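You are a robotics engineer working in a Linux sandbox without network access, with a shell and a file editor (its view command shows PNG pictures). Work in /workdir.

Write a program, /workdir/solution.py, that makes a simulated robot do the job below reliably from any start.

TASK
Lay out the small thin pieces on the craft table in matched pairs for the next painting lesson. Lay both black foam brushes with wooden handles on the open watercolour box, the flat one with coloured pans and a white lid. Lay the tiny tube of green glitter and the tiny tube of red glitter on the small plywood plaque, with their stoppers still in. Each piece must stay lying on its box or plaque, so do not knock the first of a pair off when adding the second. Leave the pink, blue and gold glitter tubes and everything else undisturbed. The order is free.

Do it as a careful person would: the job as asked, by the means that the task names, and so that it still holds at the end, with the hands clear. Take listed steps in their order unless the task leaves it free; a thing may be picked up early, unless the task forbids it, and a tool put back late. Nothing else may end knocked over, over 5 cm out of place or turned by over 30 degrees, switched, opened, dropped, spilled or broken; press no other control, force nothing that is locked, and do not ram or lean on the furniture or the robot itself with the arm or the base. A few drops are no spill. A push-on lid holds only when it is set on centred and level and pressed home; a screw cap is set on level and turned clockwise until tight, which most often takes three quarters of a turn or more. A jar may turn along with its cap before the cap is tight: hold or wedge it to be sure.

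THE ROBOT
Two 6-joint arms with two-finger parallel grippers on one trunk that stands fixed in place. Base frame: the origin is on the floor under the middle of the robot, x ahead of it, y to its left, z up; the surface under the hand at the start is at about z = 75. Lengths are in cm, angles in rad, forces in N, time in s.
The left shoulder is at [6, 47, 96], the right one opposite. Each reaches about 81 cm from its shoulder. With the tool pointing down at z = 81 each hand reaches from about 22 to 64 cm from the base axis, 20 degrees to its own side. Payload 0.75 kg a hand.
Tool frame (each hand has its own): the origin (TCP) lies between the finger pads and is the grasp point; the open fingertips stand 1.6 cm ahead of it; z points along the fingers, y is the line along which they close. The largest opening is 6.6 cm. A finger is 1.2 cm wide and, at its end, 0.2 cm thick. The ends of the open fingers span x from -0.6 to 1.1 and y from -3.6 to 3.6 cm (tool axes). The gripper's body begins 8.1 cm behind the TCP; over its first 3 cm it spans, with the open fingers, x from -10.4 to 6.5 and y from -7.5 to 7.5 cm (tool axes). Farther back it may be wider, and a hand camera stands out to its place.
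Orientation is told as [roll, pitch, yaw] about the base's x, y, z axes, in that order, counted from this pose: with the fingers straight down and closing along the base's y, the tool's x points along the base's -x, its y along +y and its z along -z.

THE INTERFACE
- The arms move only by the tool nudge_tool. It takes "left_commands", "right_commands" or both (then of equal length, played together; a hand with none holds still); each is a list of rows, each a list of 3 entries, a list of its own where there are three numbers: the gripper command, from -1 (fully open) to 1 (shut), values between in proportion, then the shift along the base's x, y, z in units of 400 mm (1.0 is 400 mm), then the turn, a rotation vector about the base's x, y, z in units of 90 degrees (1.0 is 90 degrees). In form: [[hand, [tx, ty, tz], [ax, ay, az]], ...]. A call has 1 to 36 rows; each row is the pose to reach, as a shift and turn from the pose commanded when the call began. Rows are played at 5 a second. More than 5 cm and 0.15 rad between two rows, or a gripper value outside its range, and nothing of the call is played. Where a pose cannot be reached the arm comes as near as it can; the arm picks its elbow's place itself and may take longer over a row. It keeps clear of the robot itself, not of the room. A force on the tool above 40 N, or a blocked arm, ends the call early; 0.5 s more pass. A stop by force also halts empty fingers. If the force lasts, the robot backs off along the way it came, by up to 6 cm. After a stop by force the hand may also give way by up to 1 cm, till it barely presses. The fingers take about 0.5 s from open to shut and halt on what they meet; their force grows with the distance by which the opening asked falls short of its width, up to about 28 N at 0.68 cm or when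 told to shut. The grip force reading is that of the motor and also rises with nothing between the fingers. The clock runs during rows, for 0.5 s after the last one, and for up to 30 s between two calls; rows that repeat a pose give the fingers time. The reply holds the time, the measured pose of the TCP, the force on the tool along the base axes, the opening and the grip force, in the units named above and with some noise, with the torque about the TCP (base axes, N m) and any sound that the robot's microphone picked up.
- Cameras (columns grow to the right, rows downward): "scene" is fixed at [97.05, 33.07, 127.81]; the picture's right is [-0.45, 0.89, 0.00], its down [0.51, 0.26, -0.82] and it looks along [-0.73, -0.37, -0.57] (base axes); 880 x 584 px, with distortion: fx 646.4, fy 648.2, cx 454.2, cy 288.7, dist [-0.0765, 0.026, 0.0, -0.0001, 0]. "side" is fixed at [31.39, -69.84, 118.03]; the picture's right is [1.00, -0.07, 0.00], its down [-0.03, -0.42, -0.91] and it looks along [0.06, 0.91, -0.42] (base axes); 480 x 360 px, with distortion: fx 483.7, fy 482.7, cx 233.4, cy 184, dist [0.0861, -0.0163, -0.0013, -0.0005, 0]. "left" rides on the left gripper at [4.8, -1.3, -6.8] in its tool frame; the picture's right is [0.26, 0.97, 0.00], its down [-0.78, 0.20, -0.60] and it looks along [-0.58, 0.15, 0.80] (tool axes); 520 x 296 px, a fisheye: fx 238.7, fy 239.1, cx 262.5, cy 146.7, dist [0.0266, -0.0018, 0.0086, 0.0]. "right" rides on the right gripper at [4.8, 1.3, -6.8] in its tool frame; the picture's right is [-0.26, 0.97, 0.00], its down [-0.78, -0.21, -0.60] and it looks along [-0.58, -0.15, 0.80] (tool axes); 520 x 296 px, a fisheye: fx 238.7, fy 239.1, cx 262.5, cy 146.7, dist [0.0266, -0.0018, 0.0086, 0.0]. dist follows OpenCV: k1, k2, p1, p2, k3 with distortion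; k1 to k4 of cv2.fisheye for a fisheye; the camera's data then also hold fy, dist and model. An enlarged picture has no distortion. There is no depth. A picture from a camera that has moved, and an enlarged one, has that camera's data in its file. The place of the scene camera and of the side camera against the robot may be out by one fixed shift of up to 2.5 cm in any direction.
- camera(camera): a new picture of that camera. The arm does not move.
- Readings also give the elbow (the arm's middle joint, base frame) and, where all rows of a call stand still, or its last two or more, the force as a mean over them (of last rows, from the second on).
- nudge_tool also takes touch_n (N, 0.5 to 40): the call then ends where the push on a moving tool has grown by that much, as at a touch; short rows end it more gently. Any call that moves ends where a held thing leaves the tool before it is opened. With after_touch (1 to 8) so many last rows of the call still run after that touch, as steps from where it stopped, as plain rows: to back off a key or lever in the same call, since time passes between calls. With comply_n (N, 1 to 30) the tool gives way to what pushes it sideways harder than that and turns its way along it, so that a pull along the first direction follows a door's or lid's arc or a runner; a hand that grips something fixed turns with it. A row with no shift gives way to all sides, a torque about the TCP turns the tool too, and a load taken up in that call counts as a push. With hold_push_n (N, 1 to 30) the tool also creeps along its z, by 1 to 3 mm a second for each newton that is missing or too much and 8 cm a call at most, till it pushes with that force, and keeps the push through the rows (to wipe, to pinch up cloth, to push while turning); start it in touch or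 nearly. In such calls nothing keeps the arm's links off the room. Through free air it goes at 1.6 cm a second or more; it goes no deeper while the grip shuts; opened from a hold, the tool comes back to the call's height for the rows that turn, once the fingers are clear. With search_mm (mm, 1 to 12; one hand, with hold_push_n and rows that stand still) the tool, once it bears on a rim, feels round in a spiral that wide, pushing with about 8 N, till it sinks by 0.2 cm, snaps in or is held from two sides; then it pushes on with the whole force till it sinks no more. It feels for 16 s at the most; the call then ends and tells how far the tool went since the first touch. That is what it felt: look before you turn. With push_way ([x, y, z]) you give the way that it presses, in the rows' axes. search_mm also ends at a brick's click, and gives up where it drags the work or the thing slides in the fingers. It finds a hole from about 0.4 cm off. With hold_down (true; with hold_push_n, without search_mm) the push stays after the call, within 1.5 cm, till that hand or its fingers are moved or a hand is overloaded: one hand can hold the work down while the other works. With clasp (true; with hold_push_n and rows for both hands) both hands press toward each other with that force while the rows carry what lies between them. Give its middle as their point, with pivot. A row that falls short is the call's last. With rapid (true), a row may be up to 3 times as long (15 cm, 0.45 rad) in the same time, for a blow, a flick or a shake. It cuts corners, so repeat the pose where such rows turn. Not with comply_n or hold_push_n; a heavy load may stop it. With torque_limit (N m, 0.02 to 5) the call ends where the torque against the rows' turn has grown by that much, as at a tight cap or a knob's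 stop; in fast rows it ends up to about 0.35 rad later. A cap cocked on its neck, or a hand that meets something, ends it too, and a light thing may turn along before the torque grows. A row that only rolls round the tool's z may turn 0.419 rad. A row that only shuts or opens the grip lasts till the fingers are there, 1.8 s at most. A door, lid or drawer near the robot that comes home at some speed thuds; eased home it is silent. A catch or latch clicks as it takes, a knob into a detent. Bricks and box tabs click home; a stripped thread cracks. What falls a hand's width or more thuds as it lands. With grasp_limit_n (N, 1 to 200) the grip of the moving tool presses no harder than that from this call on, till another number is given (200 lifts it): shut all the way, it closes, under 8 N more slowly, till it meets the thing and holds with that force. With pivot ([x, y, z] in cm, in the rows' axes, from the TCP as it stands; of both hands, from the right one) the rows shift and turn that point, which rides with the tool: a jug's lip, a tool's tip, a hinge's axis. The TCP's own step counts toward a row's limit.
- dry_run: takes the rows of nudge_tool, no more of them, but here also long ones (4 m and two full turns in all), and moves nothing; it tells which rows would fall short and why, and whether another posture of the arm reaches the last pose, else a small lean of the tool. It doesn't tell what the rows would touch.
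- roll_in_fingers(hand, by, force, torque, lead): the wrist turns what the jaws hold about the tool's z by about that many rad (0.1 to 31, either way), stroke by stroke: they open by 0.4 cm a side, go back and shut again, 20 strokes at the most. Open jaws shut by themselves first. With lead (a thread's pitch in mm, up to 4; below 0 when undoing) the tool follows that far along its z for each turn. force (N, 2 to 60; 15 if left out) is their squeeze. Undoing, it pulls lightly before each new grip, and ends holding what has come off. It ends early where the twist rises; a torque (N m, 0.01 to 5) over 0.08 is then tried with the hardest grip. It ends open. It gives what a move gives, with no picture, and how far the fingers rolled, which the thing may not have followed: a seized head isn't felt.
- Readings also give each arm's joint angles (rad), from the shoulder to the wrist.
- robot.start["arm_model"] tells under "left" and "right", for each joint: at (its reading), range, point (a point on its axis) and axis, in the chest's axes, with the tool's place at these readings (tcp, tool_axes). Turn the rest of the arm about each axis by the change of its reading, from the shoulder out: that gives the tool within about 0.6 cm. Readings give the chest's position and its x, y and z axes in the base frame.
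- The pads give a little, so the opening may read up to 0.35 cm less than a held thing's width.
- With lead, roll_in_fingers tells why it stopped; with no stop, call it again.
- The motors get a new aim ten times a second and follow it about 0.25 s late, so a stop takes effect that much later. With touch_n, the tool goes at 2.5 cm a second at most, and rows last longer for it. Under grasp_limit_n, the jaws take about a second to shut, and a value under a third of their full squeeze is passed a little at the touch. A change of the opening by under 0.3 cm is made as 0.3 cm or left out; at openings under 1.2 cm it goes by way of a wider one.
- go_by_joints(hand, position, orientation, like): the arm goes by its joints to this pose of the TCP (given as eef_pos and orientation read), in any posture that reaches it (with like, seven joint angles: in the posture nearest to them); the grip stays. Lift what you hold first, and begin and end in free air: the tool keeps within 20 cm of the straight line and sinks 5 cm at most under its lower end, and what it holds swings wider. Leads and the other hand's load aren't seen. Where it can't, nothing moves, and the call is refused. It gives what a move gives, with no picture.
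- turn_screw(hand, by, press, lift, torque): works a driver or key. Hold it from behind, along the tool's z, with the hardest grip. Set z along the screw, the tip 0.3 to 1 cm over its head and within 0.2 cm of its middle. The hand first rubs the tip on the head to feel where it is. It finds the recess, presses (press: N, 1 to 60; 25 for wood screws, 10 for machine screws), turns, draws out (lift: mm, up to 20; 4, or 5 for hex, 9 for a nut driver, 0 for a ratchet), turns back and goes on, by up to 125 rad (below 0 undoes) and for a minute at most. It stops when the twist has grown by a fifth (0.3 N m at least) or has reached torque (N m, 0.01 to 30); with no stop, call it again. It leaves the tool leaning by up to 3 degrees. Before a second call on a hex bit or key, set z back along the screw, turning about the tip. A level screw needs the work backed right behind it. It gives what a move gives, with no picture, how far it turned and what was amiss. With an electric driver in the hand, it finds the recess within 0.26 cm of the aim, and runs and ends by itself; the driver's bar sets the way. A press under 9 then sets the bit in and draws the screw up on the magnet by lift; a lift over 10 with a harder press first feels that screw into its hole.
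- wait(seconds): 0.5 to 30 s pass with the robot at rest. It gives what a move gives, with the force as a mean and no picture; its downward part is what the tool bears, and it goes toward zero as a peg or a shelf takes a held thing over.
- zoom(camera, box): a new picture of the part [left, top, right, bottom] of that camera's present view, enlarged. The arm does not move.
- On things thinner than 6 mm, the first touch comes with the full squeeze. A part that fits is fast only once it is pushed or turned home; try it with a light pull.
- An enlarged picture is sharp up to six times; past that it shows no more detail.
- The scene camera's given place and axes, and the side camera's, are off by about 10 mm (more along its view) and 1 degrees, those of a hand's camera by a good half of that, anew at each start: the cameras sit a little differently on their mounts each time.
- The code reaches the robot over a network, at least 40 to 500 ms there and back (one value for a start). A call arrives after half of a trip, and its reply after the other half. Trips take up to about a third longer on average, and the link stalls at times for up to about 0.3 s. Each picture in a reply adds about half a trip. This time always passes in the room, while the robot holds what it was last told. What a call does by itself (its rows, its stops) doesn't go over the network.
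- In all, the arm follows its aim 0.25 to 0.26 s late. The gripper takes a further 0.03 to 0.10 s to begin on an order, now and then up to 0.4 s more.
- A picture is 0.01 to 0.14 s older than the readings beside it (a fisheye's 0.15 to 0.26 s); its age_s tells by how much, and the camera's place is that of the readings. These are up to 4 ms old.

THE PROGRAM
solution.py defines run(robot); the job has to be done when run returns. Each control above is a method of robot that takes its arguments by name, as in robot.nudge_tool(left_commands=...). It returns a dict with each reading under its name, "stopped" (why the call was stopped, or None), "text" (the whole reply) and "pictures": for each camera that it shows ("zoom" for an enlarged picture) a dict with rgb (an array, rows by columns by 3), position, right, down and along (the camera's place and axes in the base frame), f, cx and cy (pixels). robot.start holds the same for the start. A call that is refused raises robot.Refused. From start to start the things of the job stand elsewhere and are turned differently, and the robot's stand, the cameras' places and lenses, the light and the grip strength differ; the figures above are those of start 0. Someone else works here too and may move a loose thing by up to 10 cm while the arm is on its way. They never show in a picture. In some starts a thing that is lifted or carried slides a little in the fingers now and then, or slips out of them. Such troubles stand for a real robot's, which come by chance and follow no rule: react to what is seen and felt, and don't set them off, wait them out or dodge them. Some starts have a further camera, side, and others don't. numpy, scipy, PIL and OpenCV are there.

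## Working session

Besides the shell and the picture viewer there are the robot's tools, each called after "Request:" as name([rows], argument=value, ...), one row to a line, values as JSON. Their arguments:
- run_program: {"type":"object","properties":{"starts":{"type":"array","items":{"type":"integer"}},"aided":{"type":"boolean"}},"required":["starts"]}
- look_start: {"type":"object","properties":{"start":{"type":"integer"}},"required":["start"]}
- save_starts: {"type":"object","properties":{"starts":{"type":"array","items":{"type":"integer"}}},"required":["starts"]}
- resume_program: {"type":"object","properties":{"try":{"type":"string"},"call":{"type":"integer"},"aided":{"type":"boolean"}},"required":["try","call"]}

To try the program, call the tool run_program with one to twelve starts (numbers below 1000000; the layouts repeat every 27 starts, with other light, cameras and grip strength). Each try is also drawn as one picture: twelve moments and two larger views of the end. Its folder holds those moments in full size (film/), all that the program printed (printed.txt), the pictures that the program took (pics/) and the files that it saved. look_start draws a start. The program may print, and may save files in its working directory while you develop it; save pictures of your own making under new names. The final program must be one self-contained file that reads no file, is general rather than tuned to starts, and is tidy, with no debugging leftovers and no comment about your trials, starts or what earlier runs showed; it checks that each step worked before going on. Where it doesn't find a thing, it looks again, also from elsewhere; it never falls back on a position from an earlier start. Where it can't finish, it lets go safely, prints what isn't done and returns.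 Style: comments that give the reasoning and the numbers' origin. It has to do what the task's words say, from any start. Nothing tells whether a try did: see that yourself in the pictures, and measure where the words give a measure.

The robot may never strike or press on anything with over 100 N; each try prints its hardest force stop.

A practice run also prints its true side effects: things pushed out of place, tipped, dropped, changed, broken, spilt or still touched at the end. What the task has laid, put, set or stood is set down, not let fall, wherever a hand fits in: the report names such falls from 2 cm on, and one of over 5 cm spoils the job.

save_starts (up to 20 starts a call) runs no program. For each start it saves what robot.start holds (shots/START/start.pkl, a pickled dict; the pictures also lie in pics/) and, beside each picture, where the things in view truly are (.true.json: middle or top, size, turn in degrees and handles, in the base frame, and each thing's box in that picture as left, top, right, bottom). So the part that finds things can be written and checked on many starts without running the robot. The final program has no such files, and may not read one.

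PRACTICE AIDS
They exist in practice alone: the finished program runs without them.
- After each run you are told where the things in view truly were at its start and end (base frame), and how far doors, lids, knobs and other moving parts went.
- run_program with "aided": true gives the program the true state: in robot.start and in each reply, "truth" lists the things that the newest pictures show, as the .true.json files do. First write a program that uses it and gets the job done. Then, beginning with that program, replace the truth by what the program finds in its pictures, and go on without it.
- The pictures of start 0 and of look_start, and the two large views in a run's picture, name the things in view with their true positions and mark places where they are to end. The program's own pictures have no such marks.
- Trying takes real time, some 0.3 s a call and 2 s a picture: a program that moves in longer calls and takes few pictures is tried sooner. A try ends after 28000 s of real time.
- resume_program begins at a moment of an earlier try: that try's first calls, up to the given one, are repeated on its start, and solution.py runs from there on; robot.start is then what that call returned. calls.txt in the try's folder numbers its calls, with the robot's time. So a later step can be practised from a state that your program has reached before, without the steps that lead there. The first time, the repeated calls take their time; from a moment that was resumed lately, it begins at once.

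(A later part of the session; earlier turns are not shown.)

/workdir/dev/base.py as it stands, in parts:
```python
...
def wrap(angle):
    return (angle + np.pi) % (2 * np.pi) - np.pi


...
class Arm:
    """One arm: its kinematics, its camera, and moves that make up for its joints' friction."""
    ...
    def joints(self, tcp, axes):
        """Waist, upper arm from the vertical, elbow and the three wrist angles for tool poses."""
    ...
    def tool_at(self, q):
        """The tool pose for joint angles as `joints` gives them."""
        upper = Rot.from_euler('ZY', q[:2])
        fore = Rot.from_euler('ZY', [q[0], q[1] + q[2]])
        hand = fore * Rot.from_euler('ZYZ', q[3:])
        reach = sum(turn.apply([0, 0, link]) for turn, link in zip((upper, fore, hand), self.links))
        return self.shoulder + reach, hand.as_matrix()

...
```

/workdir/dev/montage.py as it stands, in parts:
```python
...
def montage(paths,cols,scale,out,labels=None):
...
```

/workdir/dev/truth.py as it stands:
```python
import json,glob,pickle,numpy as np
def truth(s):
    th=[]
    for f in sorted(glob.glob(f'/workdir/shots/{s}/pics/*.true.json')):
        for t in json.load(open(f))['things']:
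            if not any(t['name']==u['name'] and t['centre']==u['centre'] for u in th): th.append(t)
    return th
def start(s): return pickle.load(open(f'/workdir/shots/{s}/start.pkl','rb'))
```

```bash
cd /workdir; cat > dev/fit1.py <<'EOF'
import pickle,sys,numpy as np
sys.path.insert(0,'dev')
from base import *
from truth import start
np.set_printoptions(precision=2,suppress=True,linewidth=200)
class R: pass
for st in (0,27):
  r=R(); r.start=start(st)
  LOG=pickle.load(open(f'runs/007_start{st}/log.pkl','rb'))
  for side in('left','right'):
    a=Arm(r,side); L=[l for l in LOG if l[0]==side]
    print(st,side,r.start[side+'_orientation'],r.start[side+'_eef_pos'])
    A=[a.tool_at(l[2][-1]) for l in L]; P=np.array([x[0] for x in A]); X=np.array([x[1] for x in A])
    Q=np.array([l[3] for l in L])
    last=np.array([l[2][-1]-(l[2][-2] if len(l[2])>1 else l[1]) for l in L]); tot=np.array([l[3]-l[1] for l in L])
    ok=(abs(last)>0.004)&(np.sign(last)==np.sign(tot))&(abs(tot)>0.01)
    sg=np.sign(last)
    def res(x,full=False):
        qa=a.joints(P+x[:3],X@Rot.from_rotvec(x[3:6]).as_matrix())
        r=wrap(qa-Q)-sg*x[6:12]
        # gravity levers
        r[:,1]-=x[12]*np.sin(Q[:,1])+x[13]*np.sin(Q[:,1]+Q[:,2])
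        r[:,2]-=x[14]*np.sin(Q[:,1]+Q[:,2])
        if full: return np.where(ok,r,np.nan)
        return np.r_[(r*ok).ravel()*100,x[12:]*5]
    f=least_squares(res,np.zeros(15),loss='soft_l1',f_scale=.2); x=f.x
    print(' dp',x[:3],'dr',x[3:6]*100,'h',x[6:12]*100,'g',x[12:]*100,'rms',np.nanstd(res(x,True),0)*100,np.nanmedian(abs(res(x,True)),0)*100)
    if st==0 and side=='left':
        for q,rr,s in zip(Q,res(x,True),sg): print(q,rr*100,s)
EOF
python dev/fit1.py
```

```text
0 left [0.011, 0.007, -0.002] [34.15, 9.34, 101.21]
 dp [-0.08  0.03  1.01] dr [ 1.93 -1.35  0.18] h [0.21 2.06 0.67 0.29 0.27 0.46] g [-1.86 -1.42 -0.32] rms [0.22 0.25 0.32 0.29 0.37 0.42] [0.16 0.17 0.2  0.21 0.22 0.26]
[-0.3   0.93  0.93 -0.2   1.53  1.25] [-0.29 -0.01  0.22   nan   nan -0.26] [ 1.  1. -1.  1.  1.  1.]
[-0.25  0.89  1.07 -0.21  1.5   1.49] [ 0.02 -0.25 -0.05   nan  0.46 -0.07] [ 1. -1.  1. -1. -1.  1.]
[-0.21  0.94  1.01 -0.2   1.54  1.54] [ 0.    0.15 -0.45   nan  0.45 -0.22] [ 1.  1. -1.  1.  1.  1.]
[-0.44  1.02  0.83 -0.19  1.45 -0.67] [  nan  0.19 -0.07   nan   nan -0.22] [-1.  1. -1. -1.  1. -1.]
[-0.49  1.02  0.82 -0.1   1.47 -0.63] [-0.15   nan   nan -0.13 -0.22  0.  ] [-1. -1.  1.  1.  1.  1.]
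[-0.48  1.06  0.72 -0.02  1.53 -0.63] [  nan  0.4  -0.08  0.15 -0.17   nan] [ 1.  1. -1.  1.  1.  1.]
[-0.4   0.66  1.47 -0.21  1.31 -1.67] [-0.05 -0.01 -0.24 -0.28  0.2  -0.27] [ 1. -1.  1. -1. -1. -1.]
[-0.41  0.61  1.6  -0.19  1.23 -1.66] [  nan  0.1   0.03 -0.07 -0.28 -0.02] [-1. -1.  1.  1. -1.  1.]
[-0.43  0.58  1.67 -0.15  1.16 -1.63] [-0.24  0.07  0.05  0.26 -0.32 -0.46] [-1. -1.  1.  1. -1.  1.]
[-0.45  0.49  1.63 -0.02  1.19  0.24] [ nan  nan 0.19  nan 0.01 0.32] [ 1.  1. -1. -1.  1.  1.]
[-0.42  0.49  1.57  0.    1.22  0.09] [ 0.02   nan -0.23 -0.22  0.26 -0.06] [ 1.  1. -1.  1.  1. -1.]
[-0.44  0.56  1.41 -0.08  1.4  -0.01] [-0.16 -0.49  0.3   0.02 -0.14 -0.37] [-1.  1. -1. -1.  1. -1.]
[-0.7   0.19  2.15 -0.07  0.53 -1.51] [ 0.46  0.66 -0.6  -0.66  0.2   1.51] [-1. -1.  1.  1. -1. -1.]
[-0.43  0.06  2.19 -0.47  0.69 -0.88] [ 0.23  0.47 -0.14 -0.38  0.13  0.7 ] [ 1. -1.  1. -1.  1.  1.]
[-0.54 -0.07  2.29 -0.22  0.6  -1.36] [-0.24  0.2  -0.35  0.11  0.29 -0.38] [-1. -1.  1.  1. -1. -1.]
[-0.82  0.71  1.37  0.01  1.47 -0.73] [ 0.04 -0.13  0.17 -0.12 -0.07  0.13] [-1.  1. -1.  1.  1.  1.]
[-0.91  0.82  1.21  0.1   1.62 -0.83] [0.02 0.29 0.   0.03 0.06 0.28] [-1.  1. -1.  1.  1. -1.]
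[-0.91  0.92  1.08  0.1   1.62 -0.92] [ nan 0.29 0.08  nan  nan 0.24] [-1.  1. -1. -1. -1. -1.]
[-0.88  0.48  1.65  0.23  1.16  1.32] [  nan -0.07  0.55  0.35   nan  0.19] [ 1. -1.  1.  1. -1.  1.]
[-0.94  0.44  1.74  0.24  1.15  1.28] [-0.4  -0.19  0.35  0.22  0.18  0.29] [-1. -1.  1.  1. -1. -1.]
[-0.91  0.38  1.83  0.21  1.05  1.26] [-0.36 -0.05  0.19  0.6  -0.19 -0.68] [ 1. -1.  1. -1. -1. -1.]
[-0.48  0.58  1.44 -0.22  1.18  1.84] [-0.17 -0.13  0.34  0.2  -0.33 -0.32] [ 1.  1. -1. -1.  1.  1.]
[-0.52  0.59  1.4  -0.25  1.29  1.85] [-0.14   nan -0.12 -0.25  0.17 -0.02] [-1.  1. -1. -1.  1.  1.]
[-0.52  0.65  1.34 -0.2   1.27  1.9 ] [  nan  0.05 -0.43 -0.23 -0.06 -0.06] [ 1.  1. -1.  1. -1.  1.]
[-0.42  1.05  0.75  0.05  1.42 -1.17] [-0.06  0.13  0.08   nan -0.08 -0.27] [ 1.  1. -1. -1.  1. -1.]
[-0.42  0.98  0.97  0.03  1.24 -1.27] [  nan -0.42  0.32  0.39 -0.32  0.19] [-1. -1.  1. -1. -1. -1.]
[-0.48  0.85  1.2   0.1   1.07 -1.21] [-0.14  0.11 -0.74 -0.21  0.36 -0.17] [-1. -1.  1.  1. -1.  1.]
[-1.05  0.49  1.81  0.47  0.97  0.74] [-0.09 -0.02  0.   -0.11  0.22  0.3 ] [-1. -1.  1.  1. -1.  1.]
[-1.04  0.54  1.76  0.45  1.02  0.7 ] [  nan -0.47  0.12  0.44 -0.03 -0.26] [ 1.  1. -1. -1.  1. -1.]
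[-1.03  0.53  1.85  0.51  1.02  0.52] [  nan  0.08 -0.21  0.17   nan  0.05] [ 1. -1.  1.  1.  1. -1.]
[-0.52  0.87  1.06 -0.12  1.01  0.2 ] [-0.38  0.25  0.02  0.48 -0.86 -0.22] [ 1.  1. -1. -1. -1. -1.]
[-0.47  0.87  1.04 -0.15  1.02  0.23] [-0.03   nan -0.9  -0.21  0.41 -0.34] [ 1. -1. -1. -1.  1.  1.]
[-0.49  0.89  1.01 -0.18  0.93  0.27] [ 0.03  0.16  0.16 -0.15 -0.59  0.35] [-1.  1. -1. -1. -1.  1.]
[-0.79  0.36  1.82  0.32  0.91  1.05] [-0.53 -0.18  0.5   0.48 -0.44 -0.62] [-1. -1.  1.  1. -1.  1.]
[-0.9   0.35  1.81  0.36  1.02  0.84] [-0.     nan   nan -0.26  0.96  0.76] [-1.  1. -1.  1.  1. -1.]
[-0.83  0.25  1.99  0.41  0.83  0.9 ] [-0.16  0.06 -0.02 -0.28 -0.01 -0.05] [ 1. -1.  1.  1. -1.  1.]
[-0.56  0.52  1.71  0.26  0.79 -0.  ] [ 0.31 -0.12 -0.28   nan -0.07  0.83] [ 1.  1. -1.  1. -1. -1.]
[-0.6   0.52  1.71  0.3   0.82 -0.05] [ 0.01   nan   nan  0.42 -0.32  0.14] [-1.  1.  1.  1.  1. -1.]
[-0.54  0.55  1.6   0.33  0.89  0.09] [ 0.12 -0.19 -0.27 -0.01  0.45  0.39] [ 1.  1. -1.  1.  1.  1.]
[-0.61  0.82  1.03 -0.06  1.26  0.18] [ 0.3  -0.09  0.29 -0.13 -0.6    nan] [-1.  1. -1. -1.  1. -1.]
[-0.56  0.67  1.36 -0.13  1.07  0.28] [ 0.17 -0.28  0.06  0.02 -0.16  0.16] [ 1. -1.  1. -1. -1.  1.]
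[-0.58  0.67  1.3  -0.04  1.19  0.07] [ 0.26   nan  0.09 -0.15 -0.18  0.58] [-1.  1. -1.  1.  1. -1.]
[-0.63  0.53  1.62  0.42  1.05 -1.55] [  nan   nan   nan  0.47   nan -0.52] [-1.  1. -1.  1.  1. -1.]
[-0.55  0.56  1.62  0.48  1.   -1.55] [-0.31 -0.27   nan  0.13  0.73   nan] [ 1.  1. -1.  1. -1.  1.]
[-0.49  0.58  1.6   0.48  0.95 -1.49] [-0.18 -0.19 -0.42   nan  0.37  0.12] [ 1.  1. -1.  1. -1.  1.]
0 right [-0.007, 0.007, 0.002] [38.23, -22.89, 96.67]
 dp [0.13 0.14 0.73] dr [-1.3  -1.63  0.07] h [0.3  2.04 0.81 0.33 0.33 0.44] g [-2.76 -0.48 -0.86] rms [0.2  0.26 0.36 0.33 0.35 0.35] [0.13 0.15 0.23 0.29 0.25 0.25]
27 left [0.01, 0.007, -0.003] [34.12, 9.34, 98.36]
 dp [ 0.01 -0.02  0.98] dr [ 1.93 -1.48  0.  ] h [0.26 2.   0.58 0.25 0.35 0.37] g [-1.55 -1.49 -0.51] rms [0.22 0.29 0.41 0.26 0.39 0.36] [0.13 0.2  0.23 0.16 0.24 0.13]
27 right [-0.009, 0.005, 0.0] [32.67, -13.65, 102.21]
 dp [-0.   -0.01  0.88] dr [-1.65 -1.37  0.04] h [0.23 2.09 0.82 0.27 0.26 0.4 ] g [-1.69 -1.56 -0.61] rms [0.18 0.31 0.47 0.23 0.38 0.3 ] [0.12 0.23 0.33 0.13 0.24 0.19]
```

```bash
cd /workdir; cat > dev/fit1.py <<'EOF'
import pickle,sys,numpy as np
sys.path.insert(0,'dev')
from base import *
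from truth import start
np.set_printoptions(precision=2,suppress=True,linewidth=200)
class R: pass
D=[]
for st in (0,27):
  r=R(); r.start=start(st)
  LOG=pickle.load(open(f'runs/007_start{st}/log.pkl','rb'))
  for side in('left','right'):
    a=Arm(r,side); L=[l for l in LOG if l[0]==side]
    A=[a.tool_at(l[2][-1]) for l in L]; P=np.array([x[0] for x in A]); X=np.array([x[1] for x in A])
    Q=np.array([l[3] for l in L])
    last=np.array([l[2][-1]-(l[2][-2] if len(l[2])>1 else l[1]) for l in L]); tot=np.array([l[3]-l[1] for l in L])
    ok=(abs(last)>0.004)&(np.sign(last)==np.sign(tot))&(abs(tot)>0.01)
    D.append((a,P,X,Q,ok,np.sign(last),np.array([l[5] for l in L])))
def res(x,full=False):
    out=[]
    for a,P,X,Q,ok,sg,F in D:
        q0=a.joints(a.tcp,a.axes); p0,x0=a.tool_at(q0+np.array([0,x[0],x[1],0,x[2],0]))
        qa=a.joints(P+p0-a.tcp,X@a.axes.T@x0)
        r=wrap(qa-Q)-sg*x[3:9]
        r[:,1]-=x[9]*np.sin(Q[:,1])+x[10]*np.sin(Q[:,1]+Q[:,2])+x[12]
        r[:,2]-=x[11]*np.sin(Q[:,1]+Q[:,2])
        r[:,4]-=x[13]
        out.append(np.where(ok,r,np.nan))
    if full: return out
    return np.r_[np.nan_to_num(np.concatenate(out).ravel())*100,x[9:]*[1,1,1,1000,1]*5]
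f=least_squares(res,np.zeros(14),loss='soft_l1',f_scale=.2); x=f.x
print('sag0',x[:3]*100,'h',x[3:9]*100,'g',x[9:]*100)
for r in res(x,True): print(np.nanmean(r,0)*100,np.nanstd(r,0)*100)
# force against stretch
for a,P,X,Q,ok,sg,F in D[:4]:
    d=np.sqrt(30.6**2+30**2+2*30.6*30*np.cos(Q[:,2])); o=np.argsort(d)[-12:]
    print(np.round(d[o],1),np.linalg.norm(F[o],axis=1))
EOF
python dev/fit1.py
```

```text
sag0 [-1.85 -0.65  0.25] h [0.25 2.09 0.76 0.27 0.34 0.39] g [-1.85 -1.54 -0.67 -0.    0.3 ]
[-0.01  0.16 -0.07  0.11 -0.02 -0.12] [0.22 0.3  0.38 0.29 0.38 0.42]
[-0.09 -0.23  0.06 -0.03  0.03 -0.14] [0.22 0.29 0.41 0.33 0.38 0.38]
[-0.01  0.18 -0.17  0.02  0.1  -0.01] [0.23 0.34 0.48 0.27 0.41 0.35]
[-0.07 -0.21  0.13  0.12 -0.15 -0.09] [0.19 0.33 0.48 0.23 0.4  0.31]
[52.1 52.2 52.6 52.7 53.  53.  53.7 54.2 55.5 55.6 56.4 56.7] [23.86 19.33 16.06 19.31 18.45 21.33 27.35 19.38 24.98  8.73 28.09 28.24]
[50.7 50.7 51.4 52.3 52.3 52.4 52.9 53.  53.  53.5 55.3 57.3] [10.89 19.18 14.53  4.06 11.18 25.88 13.71 19.28 19.41 22.83 26.21 13.8 ]
[52.1 52.4 52.6 52.8 52.9 53.1 53.5 54.3 55.6 55.6 56.5 56.8] [24.67 19.07 15.46 17.16 17.61 22.52 26.47 12.72  6.98  9.15  9.22 27.83]
[50.5 50.6 51.2 52.1 52.3 52.4 52.9 52.9 53.1 53.4 55.  57.2] [20.67 20.99 13.3   3.32 14.25 26.73 11.13 20.88 22.71 23.67 26.5  28.79]
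```

```bash
cd /workdir; cat dev/truth.py dev/montage.py; python - <<'EOF'
import sys; sys.path.insert(0,'dev')
from truth import *
import numpy as np
T=truth(0)
print(len(T)); 
for t in T: print(t)
s=start(0); m=s['arm_model']['left']; print(m['range'])
EOF
```

```text
import json,glob,pickle,numpy as np
def truth(s):
    th=[]
    for f in sorted(glob.glob(f'/workdir/shots/{s}/pics/*.true.json')):
        for t in json.load(open(f))['things']:
            if not any(t['name']==u['name'] and t['centre']==u['centre'] for u in th): th.append(t)
    return th
def start(s): return pickle.load(open(f'/workdir/shots/{s}/start.pkl','rb'))
import sys,cv2,numpy as np
def montage(paths,cols,scale,out,labels=None):
    ims=[]
    for i,p in enumerate(paths):
        im=cv2.imread(p) if isinstance(p,str) else p
        if im is None: im=np.zeros((100,100,3),np.uint8)
        im=cv2.resize(im,None,fx=scale,fy=scale,interpolation=cv2.INTER_AREA if scale<1 else cv2.INTER_CUBIC)
        if labels: cv2.putText(im,str(labels[i]),(4,16),0,0.55,(0,255,255),2)
        ims.append(im)
    h=max(i.shape[0] for i in ims);w=max(i.shape[1] for i in ims)
    rows=(len(ims)+cols-1)//cols
    M=np.zeros((rows*h,cols*w,3),np.uint8)
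    for i,im in enumerate(ims):
        M[i//cols*h:i//cols*h+im.shape[0],i%cols*w:i%cols*w+im.shape[1]]=im
    cv2.imwrite(out,M)
16
{'name': 'foam brush', 'centre': [40.5, 1.9, 75.6], 'size': [12.8, 2.8, 1.2], 'yaw': -65.0, 'tilt': 0, 'foot_top_z': [75.0, 76.2], 'box': [147, 28, 237, 69]}
{'name': 'paint box', 'centre': [56.0, 8.5, 75.8], 'size': [16.5, 13.4, 1.6], 'yaw': 176.0, 'tilt': 0, 'foot_top_z': [75.0, 76.6], 'box': [182, 95, 275, 188]}
{'name': 'foam brush', 'centre': [38.0, 18.9, 75.6], 'size': [12.8, 2.5, 1.2], 'yaw': -72.0, 'tilt': 1, 'foot_top_z': [74.8, 76.3], 'box': [268, 41, 359, 67]}
{'name': 'glitter tube', 'centre': [40.6, -10.1, 75.6], 'size': [1.2, 1.2, 4.4], 'yaw': -170.0, 'tilt': 89, 'foot_top_z': [74.9, 76.4], 'box': [97, 38, 126, 54]}
{'name': 'plywood plaque', 'centre': [56.4, -17.7, 75.3], 'size': [9.2, 6.0, 0.6], 'yaw': -161.0, 'tilt': 0, 'foot_top_z': [75.0, 75.6]}
{'name': 'glitter tube', 'centre': [39.7, -20.1, 75.6], 'size': [1.2, 1.2, 4.4], 'yaw': 165.0, 'tilt': 89, 'foot_top_z': [74.9, 76.4], 'box': [41, 25, 73, 52]}
{'name': 'stopper', 'centre': [39.3, -22.4, 75.7], 'size': [1.4, 1.4, 0.2], 'yaw': 165.0, 'tilt': 89, 'foot_top_z': [74.9, 76.5], 'box': [42, 31, 52, 44]}
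{'name': 'stopper', 'centre': [41.3, -12.3, 75.7], 'size': [1.4, 1.4, 0.2], 'yaw': -170.0, 'tilt': 89, 'foot_top_z': [74.9, 76.5], 'box': [94, 44, 105, 56]}
{'name': 'lemon yellow marker cap', 'centre': [68.0, -25.7, 83.8], 'size': [1.8, 1.4, 4.0], 'yaw': -175.0, 'tilt': 36, 'foot_top_z': [81.5, 86.1], 'box': [44, 189, 58, 205]}
{'name': 'small cotton boll', 'centre': [63.7, -34.1, 78.8], 'size': [2.4, 1.4, 1.9], 'yaw': 180.0, 'tilt': 0, 'foot_top_z': [77.9, 79.8]}
{'name': 'cotton boll', 'centre': [64.8, -31.2, 79.1], 'size': [1.8, 2.6, 2.5], 'yaw': -180.0, 'tilt': 0, 'foot_top_z': [77.9, 80.3]}
{'name': 'statice sprig', 'centre': [64.1, -35.1, 79.3], 'size': [2.2, 1.6, 2.9], 'yaw': 180.0, 'tilt': 0, 'foot_top_z': [77.9, 80.7]}
{'name': 'bunny tail', 'centre': [65.4, -32.7, 79.9], 'size': [1.2, 1.4, 4.0], 'yaw': -180.0, 'tilt': 0, 'foot_top_z': [77.9, 81.8]}
{'name': 'white marker cap', 'centre': [68.7, -23.1, 83.9], 'size': [1.8, 1.4, 4.0], 'yaw': 165.0, 'tilt': 36, 'foot_top_z': [81.6, 86.1]}
{'name': 'grey marker cap', 'centre': [69.3, -28.6, 84.5], 'size': [1.8, 1.4, 4.0], 'yaw': -116.0, 'tilt': 30, 'foot_top_z': [82.2, 86.7], 'box': [33, 191, 49, 209]}
{'name': 'seed head', 'centre': [65.6, -35.4, 79.4], 'size': [1.4, 1.8, 3.1], 'yaw': 180.0, 'tilt': 0, 'foot_top_z': [77.9, 80.9]}
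[[-3.05433, 3.05433], [-1.81514, 1.22173], [0.0, 0.0], [0.03491, 3.10669], [-3.05433, 3.05433], [-1.8326, 2.19911], [-3.05433, 3.05433]]
```

```bash
cd /workdir; df -h . | tail -1; ls runs/006_start0/pics | head; du -sh runs/006_start0; python - <<'EOF'
import sys,pickle; sys.path.insert(0,'dev')
V=pickle.load(open('runs/006_start0/views.pkl','rb'))
print([t for t,_,_ in V])
from montage import montage
import cv2
idx=[7,8,9,10,12,13,16,18,31,32,33,34,36,37,40,42,43,47,49,51]
montage([V[i][1]['rgb'][...,::-1].copy() for i in idx],5,0.55,'view/m.png',[f'{i} {V[i][0]}' for i in idx])
EOF
```

```text
/dev/vda        252G  1.8G   80G   3% /
000_left.json
000_left.png
000_right.json
000_right.png
000_scene.json
000_scene.png
000_side.json
000_side.png
004_zoom.json
004_zoom.png
117M	runs/006_start0
['survey', 'survey', 'survey', 'survey', 'survey', 'survey', 'scene', 'h9', 'h4', 'h1.6', 'h0', 'held', 'lifted', 'over', 'p1', 'p0', 'open', 'after', 'h9', 'h4', 'h1.6', 'h0', 'held', 'lifted', 'over', 'p1', 'p0', 'open', 'after', 'h9', 'h4', 'h1.6', 'h0', 'held', 'lifted', 'over', 'p1', 'p0', 'open', 'after', 'h9', 'h4', 'h1.6', 'h0', 'held', 'lifted', 'over', 'p1', 'p0', 'open', 'after', 't', 't', 't', 't', 't', 't', 't', 't', 't']
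```

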